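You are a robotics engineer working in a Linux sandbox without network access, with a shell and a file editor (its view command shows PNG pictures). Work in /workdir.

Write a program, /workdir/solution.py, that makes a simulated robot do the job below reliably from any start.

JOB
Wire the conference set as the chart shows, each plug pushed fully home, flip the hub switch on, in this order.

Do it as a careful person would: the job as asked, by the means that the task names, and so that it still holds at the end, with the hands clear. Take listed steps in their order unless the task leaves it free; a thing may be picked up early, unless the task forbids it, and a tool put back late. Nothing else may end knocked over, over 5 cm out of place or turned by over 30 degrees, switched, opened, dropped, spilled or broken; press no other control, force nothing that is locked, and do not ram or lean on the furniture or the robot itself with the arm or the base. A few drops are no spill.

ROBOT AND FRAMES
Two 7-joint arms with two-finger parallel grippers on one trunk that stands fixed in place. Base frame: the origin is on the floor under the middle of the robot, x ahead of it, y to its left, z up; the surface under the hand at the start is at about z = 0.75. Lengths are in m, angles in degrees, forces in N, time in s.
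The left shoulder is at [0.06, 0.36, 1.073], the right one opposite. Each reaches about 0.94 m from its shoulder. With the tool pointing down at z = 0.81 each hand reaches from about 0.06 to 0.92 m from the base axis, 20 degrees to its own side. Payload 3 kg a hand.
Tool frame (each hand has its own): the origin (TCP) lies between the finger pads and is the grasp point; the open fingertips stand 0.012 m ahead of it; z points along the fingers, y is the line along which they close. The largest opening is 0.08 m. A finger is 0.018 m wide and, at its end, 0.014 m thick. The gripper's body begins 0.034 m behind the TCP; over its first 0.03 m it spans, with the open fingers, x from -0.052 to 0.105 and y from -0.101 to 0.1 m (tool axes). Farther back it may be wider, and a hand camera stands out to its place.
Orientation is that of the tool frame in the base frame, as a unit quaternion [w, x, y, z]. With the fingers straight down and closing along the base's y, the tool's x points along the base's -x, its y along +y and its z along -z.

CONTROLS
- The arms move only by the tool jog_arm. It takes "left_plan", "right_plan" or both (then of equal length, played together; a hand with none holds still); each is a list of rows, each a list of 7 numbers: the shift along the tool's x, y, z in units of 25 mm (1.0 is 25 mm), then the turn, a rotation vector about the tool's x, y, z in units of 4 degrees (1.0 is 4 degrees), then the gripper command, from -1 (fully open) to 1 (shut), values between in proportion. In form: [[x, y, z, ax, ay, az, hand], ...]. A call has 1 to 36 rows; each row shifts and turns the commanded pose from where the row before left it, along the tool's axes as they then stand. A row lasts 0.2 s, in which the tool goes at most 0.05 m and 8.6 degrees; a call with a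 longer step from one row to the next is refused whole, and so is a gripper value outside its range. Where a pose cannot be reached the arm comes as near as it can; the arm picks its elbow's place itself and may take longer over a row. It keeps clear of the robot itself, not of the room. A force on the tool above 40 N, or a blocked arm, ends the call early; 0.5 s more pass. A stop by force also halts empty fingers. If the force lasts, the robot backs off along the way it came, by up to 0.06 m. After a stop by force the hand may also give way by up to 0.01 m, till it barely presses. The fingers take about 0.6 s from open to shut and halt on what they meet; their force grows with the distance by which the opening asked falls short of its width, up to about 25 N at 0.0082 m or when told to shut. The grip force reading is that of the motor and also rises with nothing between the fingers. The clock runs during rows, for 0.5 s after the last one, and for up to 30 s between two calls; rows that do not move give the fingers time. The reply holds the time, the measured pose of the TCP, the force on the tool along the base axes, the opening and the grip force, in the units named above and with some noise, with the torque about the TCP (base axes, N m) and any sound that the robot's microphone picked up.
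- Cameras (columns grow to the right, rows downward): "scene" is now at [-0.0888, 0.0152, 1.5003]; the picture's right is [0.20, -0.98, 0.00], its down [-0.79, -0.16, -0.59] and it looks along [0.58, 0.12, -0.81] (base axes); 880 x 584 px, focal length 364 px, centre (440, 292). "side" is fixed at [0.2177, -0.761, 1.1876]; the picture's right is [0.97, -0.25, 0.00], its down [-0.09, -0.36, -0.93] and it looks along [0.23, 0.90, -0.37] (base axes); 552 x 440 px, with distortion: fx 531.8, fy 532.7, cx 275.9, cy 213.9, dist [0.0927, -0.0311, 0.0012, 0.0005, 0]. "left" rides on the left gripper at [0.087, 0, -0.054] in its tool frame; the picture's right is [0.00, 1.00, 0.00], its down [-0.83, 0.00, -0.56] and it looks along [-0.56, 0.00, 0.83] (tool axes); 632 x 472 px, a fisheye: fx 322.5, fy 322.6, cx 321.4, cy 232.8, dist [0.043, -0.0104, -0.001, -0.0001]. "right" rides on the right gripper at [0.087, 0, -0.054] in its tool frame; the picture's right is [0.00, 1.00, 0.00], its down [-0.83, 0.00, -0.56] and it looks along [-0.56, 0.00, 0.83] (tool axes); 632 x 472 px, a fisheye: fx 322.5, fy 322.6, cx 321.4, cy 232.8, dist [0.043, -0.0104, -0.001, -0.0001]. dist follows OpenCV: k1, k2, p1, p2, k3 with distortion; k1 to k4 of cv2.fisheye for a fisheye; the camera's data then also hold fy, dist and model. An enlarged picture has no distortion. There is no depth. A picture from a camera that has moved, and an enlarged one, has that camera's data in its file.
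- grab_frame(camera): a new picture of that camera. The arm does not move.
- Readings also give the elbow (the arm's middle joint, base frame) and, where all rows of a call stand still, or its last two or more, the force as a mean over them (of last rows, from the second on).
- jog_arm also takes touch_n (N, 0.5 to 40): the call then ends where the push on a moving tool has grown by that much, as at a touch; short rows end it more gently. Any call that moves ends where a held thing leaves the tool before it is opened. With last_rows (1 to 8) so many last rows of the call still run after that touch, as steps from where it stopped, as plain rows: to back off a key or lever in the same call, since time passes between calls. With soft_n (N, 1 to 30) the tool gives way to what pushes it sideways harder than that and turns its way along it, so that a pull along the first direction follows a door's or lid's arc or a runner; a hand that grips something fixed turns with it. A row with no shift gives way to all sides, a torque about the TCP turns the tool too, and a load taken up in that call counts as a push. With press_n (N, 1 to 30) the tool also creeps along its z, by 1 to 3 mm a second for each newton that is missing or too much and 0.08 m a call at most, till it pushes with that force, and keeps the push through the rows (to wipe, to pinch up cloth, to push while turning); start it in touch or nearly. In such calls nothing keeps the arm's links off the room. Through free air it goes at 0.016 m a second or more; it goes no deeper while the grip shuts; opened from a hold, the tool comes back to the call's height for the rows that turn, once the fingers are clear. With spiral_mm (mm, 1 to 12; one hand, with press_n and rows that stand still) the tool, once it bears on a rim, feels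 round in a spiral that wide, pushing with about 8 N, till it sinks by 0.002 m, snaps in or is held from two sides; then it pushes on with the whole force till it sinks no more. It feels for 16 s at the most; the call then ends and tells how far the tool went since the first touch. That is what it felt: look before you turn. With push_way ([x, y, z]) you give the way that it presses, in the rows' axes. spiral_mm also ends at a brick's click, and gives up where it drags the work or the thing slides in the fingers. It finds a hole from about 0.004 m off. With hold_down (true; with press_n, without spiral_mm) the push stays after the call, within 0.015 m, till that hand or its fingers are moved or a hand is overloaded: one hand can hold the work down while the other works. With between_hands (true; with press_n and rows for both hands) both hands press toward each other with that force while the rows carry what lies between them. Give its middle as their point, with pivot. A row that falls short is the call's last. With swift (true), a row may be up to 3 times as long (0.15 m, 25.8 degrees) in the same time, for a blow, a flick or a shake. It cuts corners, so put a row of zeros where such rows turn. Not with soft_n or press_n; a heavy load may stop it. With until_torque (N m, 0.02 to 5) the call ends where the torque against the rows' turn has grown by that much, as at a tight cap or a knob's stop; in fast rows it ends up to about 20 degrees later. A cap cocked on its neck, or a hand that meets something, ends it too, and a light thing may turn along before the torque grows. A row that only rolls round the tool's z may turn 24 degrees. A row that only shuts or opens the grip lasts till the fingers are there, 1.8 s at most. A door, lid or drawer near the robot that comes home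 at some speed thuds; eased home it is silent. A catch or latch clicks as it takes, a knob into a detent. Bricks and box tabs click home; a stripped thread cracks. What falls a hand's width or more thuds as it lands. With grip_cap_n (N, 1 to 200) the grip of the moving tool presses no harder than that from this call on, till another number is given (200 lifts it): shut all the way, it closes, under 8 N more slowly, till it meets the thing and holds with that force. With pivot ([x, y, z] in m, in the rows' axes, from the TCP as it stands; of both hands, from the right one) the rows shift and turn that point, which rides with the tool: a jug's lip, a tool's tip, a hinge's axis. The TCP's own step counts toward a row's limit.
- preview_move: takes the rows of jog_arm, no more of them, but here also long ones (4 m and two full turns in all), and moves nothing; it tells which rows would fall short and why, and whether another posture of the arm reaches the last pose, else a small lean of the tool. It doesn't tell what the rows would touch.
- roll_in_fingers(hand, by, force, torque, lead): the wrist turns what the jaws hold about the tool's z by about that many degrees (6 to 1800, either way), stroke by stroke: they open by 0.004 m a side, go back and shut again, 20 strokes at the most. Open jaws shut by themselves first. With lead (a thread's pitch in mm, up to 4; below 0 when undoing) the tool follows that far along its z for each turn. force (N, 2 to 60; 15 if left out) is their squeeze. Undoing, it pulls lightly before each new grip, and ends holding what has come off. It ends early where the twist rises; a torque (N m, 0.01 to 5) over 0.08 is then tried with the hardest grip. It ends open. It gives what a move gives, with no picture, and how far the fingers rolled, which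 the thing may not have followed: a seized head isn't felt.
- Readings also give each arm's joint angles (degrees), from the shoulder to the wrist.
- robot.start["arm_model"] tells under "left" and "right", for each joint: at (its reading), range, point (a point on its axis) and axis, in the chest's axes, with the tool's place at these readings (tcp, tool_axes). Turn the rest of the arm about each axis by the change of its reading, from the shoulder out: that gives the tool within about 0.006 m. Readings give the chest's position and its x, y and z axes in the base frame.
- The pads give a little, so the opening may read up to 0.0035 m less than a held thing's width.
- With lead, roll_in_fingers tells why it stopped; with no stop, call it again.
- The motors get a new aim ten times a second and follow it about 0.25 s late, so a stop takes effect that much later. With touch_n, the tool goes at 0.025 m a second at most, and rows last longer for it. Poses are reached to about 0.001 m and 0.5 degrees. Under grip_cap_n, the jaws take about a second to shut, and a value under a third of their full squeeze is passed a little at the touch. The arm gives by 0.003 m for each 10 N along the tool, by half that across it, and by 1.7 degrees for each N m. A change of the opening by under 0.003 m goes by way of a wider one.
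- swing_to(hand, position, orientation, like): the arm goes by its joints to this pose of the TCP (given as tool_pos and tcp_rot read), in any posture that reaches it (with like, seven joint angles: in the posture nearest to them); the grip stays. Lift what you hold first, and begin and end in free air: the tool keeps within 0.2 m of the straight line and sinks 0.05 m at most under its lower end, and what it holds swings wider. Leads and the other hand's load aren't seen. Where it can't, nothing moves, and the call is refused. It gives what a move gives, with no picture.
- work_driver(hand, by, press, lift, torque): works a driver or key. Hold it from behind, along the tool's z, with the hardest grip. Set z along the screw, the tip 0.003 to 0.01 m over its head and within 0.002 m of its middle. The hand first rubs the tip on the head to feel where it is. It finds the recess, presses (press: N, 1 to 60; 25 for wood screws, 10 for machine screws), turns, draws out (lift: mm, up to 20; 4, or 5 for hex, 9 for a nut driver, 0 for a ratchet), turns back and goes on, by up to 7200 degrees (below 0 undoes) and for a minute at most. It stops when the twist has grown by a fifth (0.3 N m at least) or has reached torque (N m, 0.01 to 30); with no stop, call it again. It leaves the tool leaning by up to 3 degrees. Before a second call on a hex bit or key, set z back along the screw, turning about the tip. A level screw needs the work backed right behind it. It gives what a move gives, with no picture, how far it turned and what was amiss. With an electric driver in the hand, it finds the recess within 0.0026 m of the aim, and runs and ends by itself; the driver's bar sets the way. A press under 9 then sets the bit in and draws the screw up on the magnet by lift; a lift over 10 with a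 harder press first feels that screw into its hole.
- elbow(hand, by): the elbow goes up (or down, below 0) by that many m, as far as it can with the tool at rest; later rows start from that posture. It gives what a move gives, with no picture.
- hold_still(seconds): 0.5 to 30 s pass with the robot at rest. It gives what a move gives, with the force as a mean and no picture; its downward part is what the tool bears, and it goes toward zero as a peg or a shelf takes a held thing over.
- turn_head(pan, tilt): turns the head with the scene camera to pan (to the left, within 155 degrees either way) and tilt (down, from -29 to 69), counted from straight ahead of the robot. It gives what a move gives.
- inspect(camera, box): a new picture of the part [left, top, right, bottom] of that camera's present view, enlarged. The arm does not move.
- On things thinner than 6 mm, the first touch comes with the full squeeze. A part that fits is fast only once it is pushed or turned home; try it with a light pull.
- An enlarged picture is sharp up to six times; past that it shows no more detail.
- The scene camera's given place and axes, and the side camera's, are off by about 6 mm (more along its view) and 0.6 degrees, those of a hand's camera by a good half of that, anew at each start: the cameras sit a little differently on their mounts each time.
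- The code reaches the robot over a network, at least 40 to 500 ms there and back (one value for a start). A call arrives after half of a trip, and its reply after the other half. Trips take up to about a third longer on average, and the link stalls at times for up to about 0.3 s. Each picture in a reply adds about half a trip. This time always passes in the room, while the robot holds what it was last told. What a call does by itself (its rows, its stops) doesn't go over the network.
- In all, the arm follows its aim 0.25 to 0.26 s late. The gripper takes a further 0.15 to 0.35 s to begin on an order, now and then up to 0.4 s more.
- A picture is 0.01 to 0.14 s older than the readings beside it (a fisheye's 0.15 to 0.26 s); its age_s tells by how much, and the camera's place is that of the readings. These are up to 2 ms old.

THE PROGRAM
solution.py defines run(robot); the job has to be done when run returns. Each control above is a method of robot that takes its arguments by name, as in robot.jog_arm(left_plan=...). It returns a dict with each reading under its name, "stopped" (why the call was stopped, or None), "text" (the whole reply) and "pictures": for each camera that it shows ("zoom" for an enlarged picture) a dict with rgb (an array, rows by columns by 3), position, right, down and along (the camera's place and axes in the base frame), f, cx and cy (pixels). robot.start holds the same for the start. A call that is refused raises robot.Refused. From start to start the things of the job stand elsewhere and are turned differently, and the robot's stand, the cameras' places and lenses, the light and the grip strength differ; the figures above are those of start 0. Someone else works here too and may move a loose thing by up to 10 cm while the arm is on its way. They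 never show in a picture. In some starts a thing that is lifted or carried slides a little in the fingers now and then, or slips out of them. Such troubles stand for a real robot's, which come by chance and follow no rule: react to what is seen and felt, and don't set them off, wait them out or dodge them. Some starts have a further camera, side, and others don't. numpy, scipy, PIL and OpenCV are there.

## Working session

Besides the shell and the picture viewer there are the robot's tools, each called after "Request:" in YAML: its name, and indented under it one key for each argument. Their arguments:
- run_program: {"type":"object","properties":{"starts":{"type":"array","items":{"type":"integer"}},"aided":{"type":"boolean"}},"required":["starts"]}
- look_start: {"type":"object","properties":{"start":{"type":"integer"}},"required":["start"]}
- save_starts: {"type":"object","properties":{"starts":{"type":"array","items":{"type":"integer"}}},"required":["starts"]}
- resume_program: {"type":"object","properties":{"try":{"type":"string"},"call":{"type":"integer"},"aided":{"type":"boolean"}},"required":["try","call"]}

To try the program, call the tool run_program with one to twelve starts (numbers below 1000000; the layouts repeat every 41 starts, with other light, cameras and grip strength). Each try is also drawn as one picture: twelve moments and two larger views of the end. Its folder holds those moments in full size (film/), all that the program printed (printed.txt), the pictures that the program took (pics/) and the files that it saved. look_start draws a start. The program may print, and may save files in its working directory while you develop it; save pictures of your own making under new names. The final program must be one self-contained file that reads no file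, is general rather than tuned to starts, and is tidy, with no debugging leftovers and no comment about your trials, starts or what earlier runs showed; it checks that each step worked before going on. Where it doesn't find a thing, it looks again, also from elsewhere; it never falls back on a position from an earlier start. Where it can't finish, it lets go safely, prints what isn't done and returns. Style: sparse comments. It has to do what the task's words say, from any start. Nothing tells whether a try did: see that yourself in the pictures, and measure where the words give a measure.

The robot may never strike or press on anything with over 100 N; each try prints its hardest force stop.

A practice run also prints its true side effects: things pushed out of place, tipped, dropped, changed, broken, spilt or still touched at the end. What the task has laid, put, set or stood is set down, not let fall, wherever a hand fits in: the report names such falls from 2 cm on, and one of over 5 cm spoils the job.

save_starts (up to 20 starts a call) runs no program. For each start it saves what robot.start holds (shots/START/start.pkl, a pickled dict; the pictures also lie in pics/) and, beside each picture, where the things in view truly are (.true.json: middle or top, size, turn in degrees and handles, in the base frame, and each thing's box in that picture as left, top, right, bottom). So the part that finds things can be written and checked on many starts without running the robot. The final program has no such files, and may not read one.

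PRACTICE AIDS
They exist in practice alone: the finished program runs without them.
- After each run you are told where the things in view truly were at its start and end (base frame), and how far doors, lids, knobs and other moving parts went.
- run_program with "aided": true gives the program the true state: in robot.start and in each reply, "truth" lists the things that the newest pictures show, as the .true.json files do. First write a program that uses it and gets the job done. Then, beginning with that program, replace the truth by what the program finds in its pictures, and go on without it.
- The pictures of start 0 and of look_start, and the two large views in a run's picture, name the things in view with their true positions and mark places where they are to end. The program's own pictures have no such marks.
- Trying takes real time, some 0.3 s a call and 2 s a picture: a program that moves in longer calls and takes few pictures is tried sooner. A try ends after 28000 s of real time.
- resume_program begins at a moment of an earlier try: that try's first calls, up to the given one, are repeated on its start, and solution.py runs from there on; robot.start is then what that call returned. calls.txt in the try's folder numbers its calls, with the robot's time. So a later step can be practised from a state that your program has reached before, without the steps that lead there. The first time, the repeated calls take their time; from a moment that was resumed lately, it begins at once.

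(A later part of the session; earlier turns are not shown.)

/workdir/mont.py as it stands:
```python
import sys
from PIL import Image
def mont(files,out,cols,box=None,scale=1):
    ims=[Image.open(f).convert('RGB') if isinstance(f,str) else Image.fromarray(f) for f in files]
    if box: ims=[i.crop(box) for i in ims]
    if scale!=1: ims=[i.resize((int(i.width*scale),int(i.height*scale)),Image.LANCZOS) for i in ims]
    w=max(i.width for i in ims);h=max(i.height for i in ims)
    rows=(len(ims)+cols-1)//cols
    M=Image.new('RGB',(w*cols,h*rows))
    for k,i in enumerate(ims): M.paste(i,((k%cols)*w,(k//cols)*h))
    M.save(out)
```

View /workdir/v/a.png

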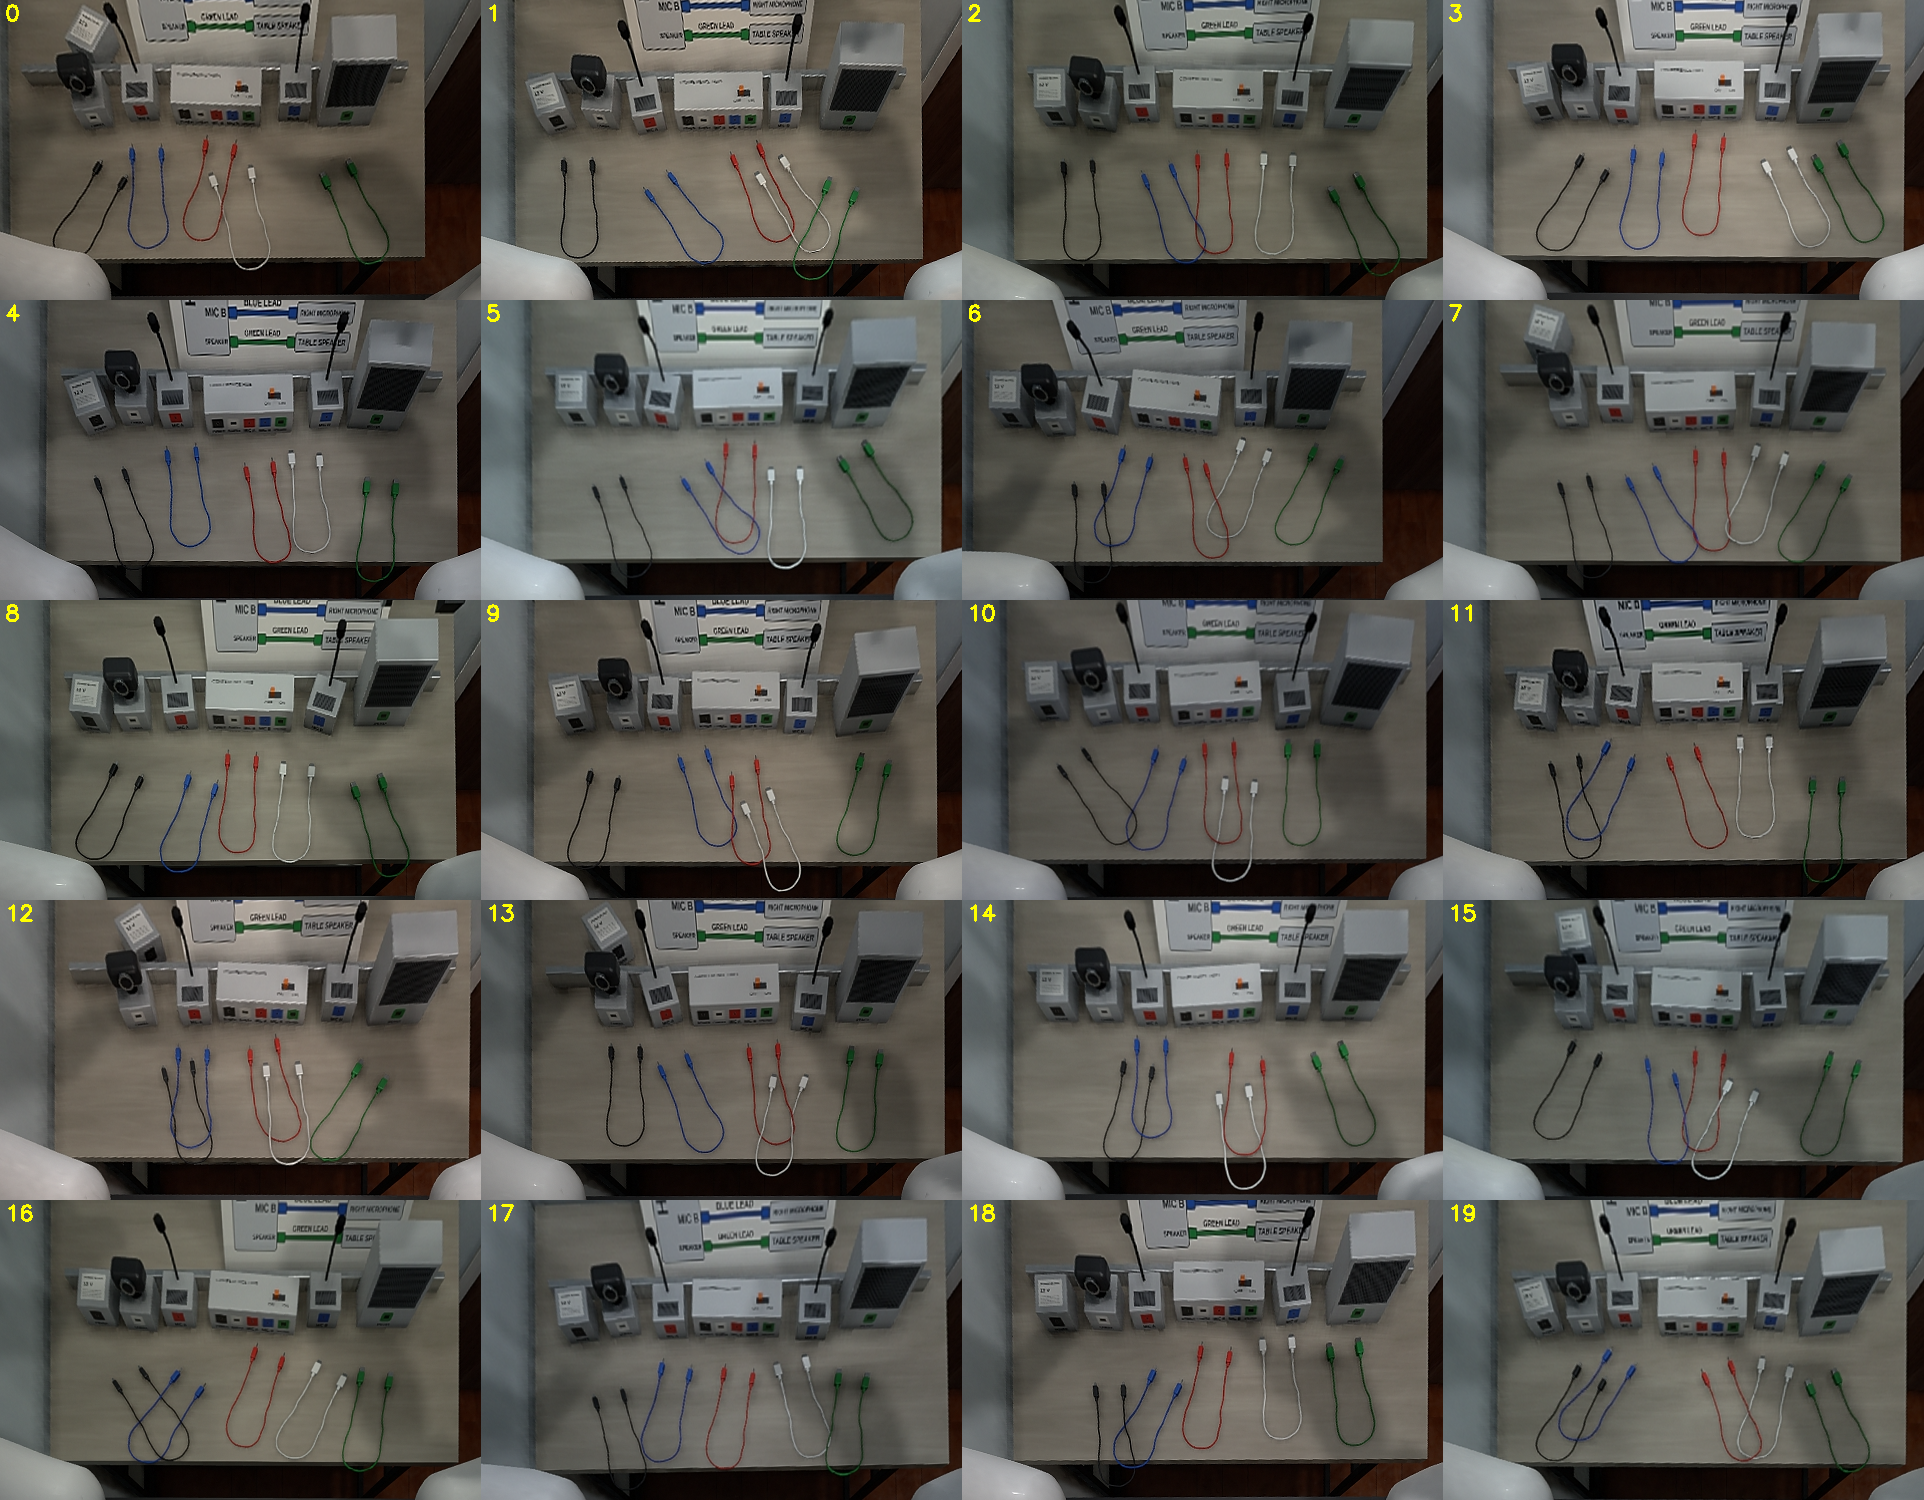

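```bash
cd /workdir; cat > solution.py <<'E'
import numpy as np, pickle
from scipy.spatial.transform import Rotation as Rot
def pose(r,h):
    q=r[h+'_tcp_rot']; return np.array(r[h+'_tool_pos']),Rot.from_quat([q[1],q[2],q[3],q[0]]).as_matrix()
def rows(p,R,p1,R1,g,step=0.04,ang=7):
    rv=Rot.from_matrix(R.T@R1).as_rotvec()
    n=int(max(1,np.ceil(np.linalg.norm(p1-p)/step),np.ceil(np.degrees(np.linalg.norm(rv))/ang)))
    out=[]
    for i in range(n):
        out.append([*(R.T@(p1-p)/n/0.025),*(np.degrees(rv/n)/4),g])
        R=R@Rot.from_rotvec(rv/n).as_matrix()
    return [[float(x) for x in o] for o in out]
def down(yaw=0,pitch=0):
    return (Rot.from_euler('z',yaw,degrees=True)*Rot.from_euler('y',-pitch,degrees=True)).as_matrix()@np.diag([-1,1,-1.])
def run(robot):
    r=robot.start
    print(r.get('truth'))
    log=[]
    def go(h,p,R):
        nonlocal r
        r=robot.jog_arm(**{h+'_plan':rows(*pose(r,h),np.array(p),R,-1)})
        print(r['text'],list(r['pictures']))
    def snap(h,box=None):
        q=robot.grab_frame(camera=h) if box is None else robot.inspect(camera=h,box=box)
        print(q['text'],{c:{a:(b if a!='rgb' else b.shape) for a,b in p.items()} for c,p in q['pictures'].items()})
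    go('right',[0.45,-0.25,0.95],down())
    go('right',[0.53,-0.2,0.80],down())
    snap('right');snap('right',[220,160,420,310])
    go('right',[0.53,-0.2,0.85],down())
    go('right',[0.53,0.11,0.85],down())
    go('right',[0.53,0.11,0.80],down())
    snap('right');snap('right',[170,150,470,375]);snap('right',[270,240,375,320])
    go('right',[0.45,-0.25,0.95],down())
    go('left',[0.70,0.45,0.95],down())
    snap('left');snap('left',[220,60,420,210])
    go('left',[0.50,0.40,0.95],down())
    go('left',[0.52,0.36,0.80],down())
    snap('left');snap('left',[170,150,470,375])
    go('left',[0.50,0.40,1.15],down())
    snap('scene',[300,150,450,250])
    snap('scene',[400,190,550,290])
E
```

```text
(no output)
```

Request:
run_program:
  starts: [0]
  aided: true

```text
start 0: the program ran to its end; ended at 20 s after 21 calls; force stops 1, the hardest at 40 N; side effects: none; picture: runs/002_start0/film.png
truly, at the start (base frame, m): black lead middle [0.341, 0.447, 0.752]; black plug middle [0.475, 0.407, 0.756], turned -121.0 degrees; black plug middle [0.438, 0.345, 0.756], turned -121.0 degrees; white lead middle [0.318, 0.041, 0.752]; white plug middle [0.44, 0.12, 0.755], turned -71.0 degrees; white plug middle [0.458, 0.026, 0.755], turned -82.0 degrees; red lead middle [0.39, 0.137, 0.753]; red plug middle [0.529, 0.139, 0.756], turned -99.0 degrees; red plug middle [0.517, 0.068, 0.756], turned -103.0 degrees; blue lead middle [0.372, 0.284, 0.752]; blue plug middle [0.509, 0.321, 0.756], turned -90.0 degrees; blue plug middle [0.509, 0.248, 0.756], turned -90.0 degrees; green lead middle [0.328, -0.248, 0.752]; green plug middle [0.436, -0.156, 0.756], turned -64.0 degrees; green plug middle [0.467, -0.221, 0.756], turned -64.0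 degrees; hub switch middle [0.614, 0.053, 0.814], slid to 0.0 (shut 0.0, open 0.012)
truly, at the end (base frame, m): black lead middle [0.341, 0.447, 0.752]; black plug middle [0.475, 0.407, 0.756], turned -121.0 degrees; black plug middle [0.438, 0.345, 0.756], turned -121.0 degrees; white lead middle [0.318, 0.041, 0.752]; white plug middle [0.44, 0.12, 0.755], turned -71.0 degrees; white plug middle [0.458, 0.026, 0.755], turned -82.0 degrees; red lead middle [0.39, 0.137, 0.753]; red plug middle [0.529, 0.139, 0.756], turned -99.0 degrees; red plug middle [0.517, 0.068, 0.756], turned -103.0 degrees; blue lead middle [0.372, 0.284, 0.752]; blue plug middle [0.509, 0.321, 0.756], turned -90.0 degrees; blue plug middle [0.509, 0.248, 0.756], turned -90.0 degrees; green lead middle [0.328, -0.248, 0.752]; green plug middle [0.436, -0.156, 0.756], turned -64.0 degrees; green plug middle [0.467, -0.221, 0.756], turned -64.0 degrees; hub switch middle [0.614, 0.053, 0.814], slid to 0.0 (shut 0.0, open 0.012)
truly, parts that move: hub switch slides from 0 (shut) to 12 (open) mm: 0 at the start, 0 to 0 on the way, 0 at the end
3.1, 153.9, -9.0, 39.7, 22.0]
right_elbow: [0.0725, -0.3908, 1.399]
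left joints allow a turn about the tool's z of: [250.0, -160.0]
chest position: [0.0, 0.0, 1.073]
chest axes: [[1.0, 0.0, 0.0], [0.0, 1.0, 0.0], [0.0, 0.0, 1.0]]
head pan, tilt: [11.4, 53.9]
stops so far: 1, the hardest at 40 N []
taken {'left': {'position': array([0.434 , 0.3635, 0.8506]), 'right': array([0.e+00, 1.e+00, 3.e-04]), 'down': array([ 8.273e-01, -2.000e-04,  5.618e-01]), 'along': array([ 5.618e-01,  2.000e-04, -8.273e-01]), 'f': 322.5, 'cx': 321.4, 'cy': 232.8, 'fy': 322.6, 'dist': array([ 0.043 , -0.0104, -0.001 , -0.0001]), 'model': 'fisheye', 'age_s': 0.2, 'rgb': (472, 632, 3)}}
1.85 times; it has an f, cx and cy of its own {'zoom': {'position': array([0.4341, 0.3635, 0.8506]), 'right': array([0.e+00, 1.e+00, 3.e-04]), 'down': array([ 8.273e-01, -2.000e-04,  5.618e-01]), 'along': array([ 5.618e-01,  2.000e-04, -8.273e-01]), 'f': 595.9, 'cx': 319.3, 'cy': 249.4, 'age_s': 0.203, 'rgb': (632, 632, 3)}}
clock: 19.7
left_tool_pos: [0.4987, 0.3983, 1.1528]
left_tcp_rot: [0.001, 0.0, 1.0, 0.0]
left_wrist_force: [0.4, 0.1, -0.3]
left_torque: [-0.01, 0.02, 0.05]
left_opening: 0.0798
left_gripper_force: 0.0
left_joint angles: [-2.6, -21.5, -2.1, 129.1, -0.8, 72.3, -4.3]
left_elbow: [0.0208, 0.3582, 1.3983]
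right_tool_pos: [0.4486, -0.2514, 0.9493]
right_tcp_rot: [0.002, -0.002, 1.0, 0.001]
right_wrist_force: [1.1, -0.2, 0.2]
right_torque: [0.0, 0.01, 0.0]
right_opening: 0.08
right_gripper_force: 0.0
right_joint angles: [37.8, -14.6, -23.2, 153.9, -9.0, 39.7, 22.0]
right_elbow: [0.0725, -0.3908, 1.399]
left joints allow a turn about the tool's z of: [260.0, -130.0]
chest position: [0.0001, 0.0001, 1.073]
chest axes: [[1.0, 0.0001, -0.0002], [-0.0001, 1.0, -0.0001], [0.0002, 0.0001, 1.0]]
head pan, tilt: [11.4, 53.9]
stops so far: 1, the hardest at 40 N []
5.84 times; it has an f, cx and cy of its own {'zoom': {'position': array([-0.0888,  0.0153,  1.5003]), 'right': array([ 1.977e-01, -9.803e-01,  1.000e-04]), 'down': array([-0.7918, -0.1597, -0.5895]), 'along': array([ 0.5779,  0.1165, -0.8078]), 'f': 2124.8, 'cx': 819.6, 'cy': 829.3, 'age_s': 0.032, 'rgb': (584, 880, 3)}}
5.84 times; it has an f, cx and cy of its own {'zoom': {'position': array([-0.089 ,  0.0151,  1.5003]), 'right': array([ 0.1977, -0.9803,  0.    ]), 'down': array([-0.7918, -0.1596, -0.5896]), 'along': array([ 0.578 ,  0.1166, -0.8077]), 'f': 2124.8, 'cx': 235.6, 'cy': 595.7, 'age_s': 0.022, 'rgb': (584, 880, 3)}}
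```

```bash
cd /workdir/runs/002_start0; ls . pics film; cat calls.txt; cut -c1-400 printed.txt | grep -v "chest\|head pan\|elbow\|gripper_force\|torque\|opening" | head -90
```

```text
.:
calls.txt
film
film.png
pics
printed.txt
solution.py

film:
00_0s.png
01_0s.png
02_7s.png
03_7s.png
04_7s.png
05_12s.png
06_12s.png
07_20s.png
08_20s.png
09_20s.png
10_20s.png
11_20s.png

pics:
000_left.json
000_left.png
000_right.json
000_right.png
000_scene.json
000_scene.png
000_side.json
000_side.png
003_right.json
003_right.png
004_zoom.json
004_zoom.png
009_right.json
009_right.png
010_zoom.json
010_zoom.png
011_zoom.json
011_zoom.png
015_left.json
015_left.png
016_zoom.json
016_zoom.png
019_left.json
019_left.png
020_zoom.json
020_zoom.png
023_zoom.json
023_zoom.png
024_zoom.json
024_zoom.png
1 1.8 s jog_arm
2 3.5 s jog_arm
3 3.6 s grab_frame
4 3.7 s inspect
5 4.7 s jog_arm
6 6.8 s jog_arm
7 7.8 s jog_arm
8 7.8 s grab_frame
9 7.9 s inspect
10 8.0 s inspect
11 10.6 s jog_arm
12 12.5 s jog_arm
13 12.5 s grab_frame
14 12.6 s inspect
15 15.1 s jog_arm
16 17.2 s jog_arm
17 17.3 s grab_frame
18 17.4 s inspect
19 19.7 s jog_arm
20 19.8 s inspect
21 19.9 s inspect
[{'name': 'black lead', 'centre': [0.341, 0.447, 0.752], 'corners': [[0.256, 0.464, 0.752], [0.42, 0.356, 0.756], [0.457, 0.418, 0.756], [0.291, 0.52, 0.752]], 'top_z': 0.756}, {'name': 'black plug', 'centre': [0.475, 0.407, 0.756], 'size': [0.012, 0.012, 0.046], 'yaw': -121.0, 'tilt': 90, 'foot_top_z': [0.75, 0.762]}, {'name': 'black plug', 'centre': [0.438, 0.345, 0.756], 'size': [0.012, 0.012, 
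clock: 1.8
left_tool_pos: [0.5796, 0.3779, 1.1347]
left_tcp_rot: [0.0, 0.0, 1.0, 0.0]
left_wrist_force: [0.2, 0.4, -0.7]
left_joint angles: [-1.6, -7.1, -0.3, 117.2, 0.0, 69.8, -1.9]
right_tool_pos: [0.4507, -0.2492, 0.948]
right_tcp_rot: [0.001, -0.001, 1.0, 0.001]
right_wrist_force: [0.1, 0.2, 0.0]
right_joint angles: [34.5, -13.5, -19.5, 153.3, -6.8, 39.5, 20.7]
right joints allow a turn about the tool's z of: [100.0, -270.0]
clock: 3.5
left_tool_pos: [0.5793, 0.3781, 1.1351]
left_tcp_rot: [0.0, 0.0, 1.0, 0.0]
left_wrist_force: [0.3, -0.3, 0.4]
left_joint angles: [-1.7, -7.1, -0.3, 117.3, 0.0, 69.8, -1.9]
right_tool_pos: [0.5225, -0.2031, 0.8099]
right_tcp_rot: [-0.002, -0.001, 1.0, -0.002]
right_wrist_force: [0.4, 0.3, 0.1]
right_joint angles: [34.7, 20.1, -14.1, 138.7, 12.4, 22.5, 9.8]
right joints allow a turn about the tool's z of: [140.0, -270.0]
stops so far: 1, the hardest at 40 N
stopped in row 5 (right hand): the force on the tool passed its limit at 40 N (the readings are from after the stop); the commanded pose is now the measured one []
taken {'right': {'position': array([ 0.4355, -0.2037,  0.864 ]), 'right': array([-0.0021,  1.    , -0.0035]), 'down': array([0.8301, 0.0037, 0.5576]), 'along': array([ 0.5576, -0.0017, -0.8301]), 'f': 322.5, 'cx': 321.4, 'cy': 232.8, 'fy': 322.6, 'dist': array([ 0.043 , -0.0104, -0.001 , -0.0001]), 'model': 'fisheye', 'age_s': 0.226, 'rgb': (472, 632, 3)}}
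3.02 times; it has an f, cx and cy of its own {'zoom': {'position': array([ 0.4355, -0.2035,  0.8639]), 'right': array([-0.0017,  1.    , -0.0037]), 'down': array([0.8307, 0.0035, 0.5568]), 'along': array([ 0.5568, -0.0021, -0.8307]), 'f': 972.9, 'cx': 320.6, 'cy': 308.7, 'age_s': 0.24, 'rgb': (632, 632, 3)}}
clock: 4.7
left_tool_pos: [0.5797, 0.3777, 1.1348]
left_tcp_rot: [0.0, 0.0, 1.0, 0.0]
left_wrist_force: [0.3, 0.4, -0.5]
left_joint angles: [-1.6, -7.1, -0.3, 117.2, 0.0, 69.8, -1.9]
right_tool_pos: [0.5303, -0.1997, 0.8498]
right_tcp_rot: [-0.003, -0.002, 1.0, -0.002]
right_wrist_force: [-2.7, 0.3, -1.1]
right_joint angles: [36.2, 15.1, -16.4, 137.7, 8.5, 28.6, 12.7]
right joints allow a turn about the tool's z of: [140.0, -270.0]
stops so far: 1, the hardest at 40 N []
clock: 6.8
left_tool_pos: [0.5794, 0.3776, 1.1349]
left_tcp_rot: [0.0, 0.0, 1.0, 0.0]
left_wrist_force: [0.7, 0.2, 0.1]
left_joint angles: [-1.6, -7.1, -0.3, 117.3, 0.0, 69.8, -1.9]
right_tool_pos: [0.5329, 0.1107, 0.8499]
right_tcp_rot: [-0.003, 0.004, 1.0, 0.0]
right_wrist_force: [0.6, -1.5, -0.4]
right_joint angles: [53.2, 37.1, -9.3, 99.5, 8.3, 44.3, 40.2]
right joints allow a turn about the tool's z of: [100.0, -280.0]
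stops so far: 1, the hardest at 40 N []
clock: 7.8
left_tool_pos: [0.5794, 0.3775, 1.135]
left_tcp_rot: [0.0, 0.0, 1.0, 0.0]
left_wrist_force: [0.4, 0.5, 0.7]
left_joint angles: [-1.6, -7.1, -0.3, 117.3, 0.0, 69.8, -1.9]
right_tool_pos: [0.5299, 0.11, 0.8]
right_tcp_rot: [0.003, -0.001, 1.0, 0.003]
right_wrist_force: [1.1, 0.1, 0.4]
right_joint angles: [52.6, 41.9, -8.3, 99.8, 8.8, 38.5, 39.5]
right joints allow a turn about the tool's z of: [100.0, -280.0]
stops so far: 1, the hardest at 40 N []
taken {'right': {'position': array([0.4425, 0.1085, 0.8531]), 'right': array([-0.0017,  1.    ,  0.0054]), 'down': array([ 0.8244, -0.0016,  0.566 ]), 'along': array([ 0.566 ,  0.0054, -0.8244]), 'f': 322.5, 'cx': 321.4, 'cy': 232.8, 'fy': 322.6, 'dist': array([ 0.043 , -0.0104, -0.001 , -0.0001]), 'model': 'fisheye', 'age_s': 0.215, 'rgb': (472, 632, 3)}}
1.85 times; it has an f, cx and cy of its own {'zoom': {'position': array([0.4425, 0.1084, 0.8529]), 'right': array([-0.0016,  1.    ,  0.0051]), 'down': array([ 0.8245, -0.0016,  0.5658]), 'along': array([ 0.5658,  0.0051, -0.8245]), 'f': 595.9, 'cx': 319.3, 'cy': 249.4, 'age_s': 0.228, 'rgb': (632, 632, 3)}}
5.85 times; it has an f, cx and cy of its own {'zoom': {'position': array([0.4425, 0.1083, 0.8529]), 'right': array([-0.0015,  1.    ,  0.0053]), 'down': array([ 0.8244, -0.0017,  0.5659]), 'along': array([ 0.5659,  0.0052, -0.8244]), 'f': 1886.1, 'cx': 309.1, 'cy': 32.3, 'age_s': 0.242, 'rgb': (632, 632, 3)}}
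clock: 10.6
left_tool_pos: [0.5796, 0.3781, 1.1347]
left_tcp_rot: [0.0, 0.0, 1.0, 0.0]
left_wrist_force: [0.5, 0.3, -0.2]
left_joint angles: [-1.6, -7.1, -0.3, 117.2, 0.0, 69.9, -1.9]
right_tool_pos: [0.4478, -0.2508, 0.9488]
right_tcp_rot: [0.003, -0.002, 1.0, 0.003]
right_wrist_force: [-0.6, 0.6, 0.1]
right_joint angles: [37.8, -14.7, -23.2, 154.1, -8.8, 39.4, 21.9]
right joints allow a turn about the tool's z of: [100.0, -270.0]
stops so far: 1, the hardest at 40 N []
clock: 12.5
left_tool_pos: [0.7006, 0.4473, 0.9483]
left_tcp_rot: [-0.001, 0.0, 1.0, 0.0]
left_wrist_force: [-0.1, 0.2, -0.2]
left_joint angles: [-5.3, 24.3, -2.7, 103.7, 1.4, 52.1, -8.7]
right_tool_pos: [0.4485, -0.2517, 0.949]
right_tcp_rot: [0.002, -0.002, 1.0, 0.001]
right_wrist_force: [-0.1, -1.2, -0.6]
right_joint angles: [37.8, -14.6, -23.2, 153.9, -9.0, 39.6, 22.0]
left joints allow a turn about the tool's z of: [230.0, -160.0]
stops so far: 1, the hardest at 40 N []
taken {'left': {'position': array([0.6144, 0.4482, 1.002 ]), 'right': array([ 1.e-04,  1.e+00, -3.e-04]), 'down': array([0.828 , 0.    , 0.5608]), 'along': array([ 5.608e-01, -2.000e-04, -8.280e-01]), 'f': 322.5, 'cx': 321.4, 'cy': 232.8, 'fy': 322.6, 'dist': array([ 0.043 , -0.0104, -0.001 , -0.0001]), 'model': 'fisheye', 'age_s': 0.184, 'rgb': (472, 632, 3)}}
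2.80 times; it has an f, cx and cy of its own {'zoom': {'position': array([0.6142, 0.4481, 1.0022]), 'right': array([2.e-04, 1.e+00, 0.e+00]), 'down': array([ 8.277e-01, -2.000e-04,  5.613e-01]), 'along': array([ 5.613e-01, -1.000e-04, -8.277e-01]), 'f': 902.7, 'cx': 320.4, 'cy': 621.0, 'age_s': 0.198, 'rgb': (632, 632, 3)}}
clock: 15.1
left_tool_pos: [0.5009, 0.4011, 0.9502]
left_tcp_rot: [0.0, 0.0, 1.0, 0.0]
left_wrist_force: [-0.1, -0.7, 0.6]
left_joint angles: [-3.3, -7.0, -2.0, 146.7, -0.4, 40.3, -5.0]
```

View /workdir/runs/002_start0/film.png

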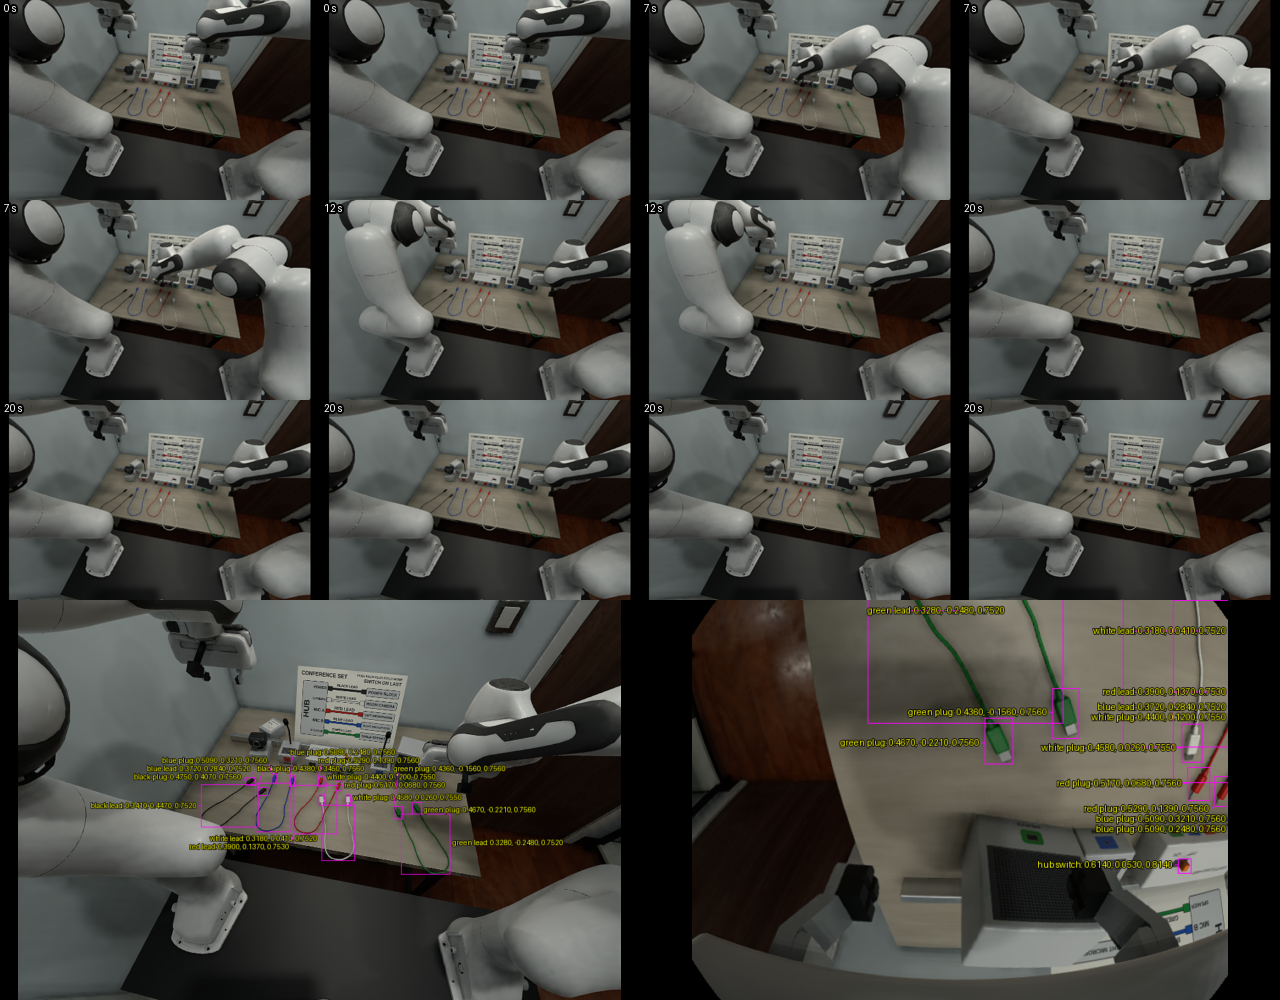

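```bash
cd /workdir; python3 -c "
from mont import mont
d='runs/002_start0/pics/'
mont([d+x+'.png' for x in ['003_right','004_zoom','009_right','010_zoom','011_zoom','019_left']],'v/a.png',3)
mont([d+x+'.png' for x in ['015_left','016_zoom','023_zoom','024_zoom']],'v/b.png',2)
"
```

```text
(no output)
```

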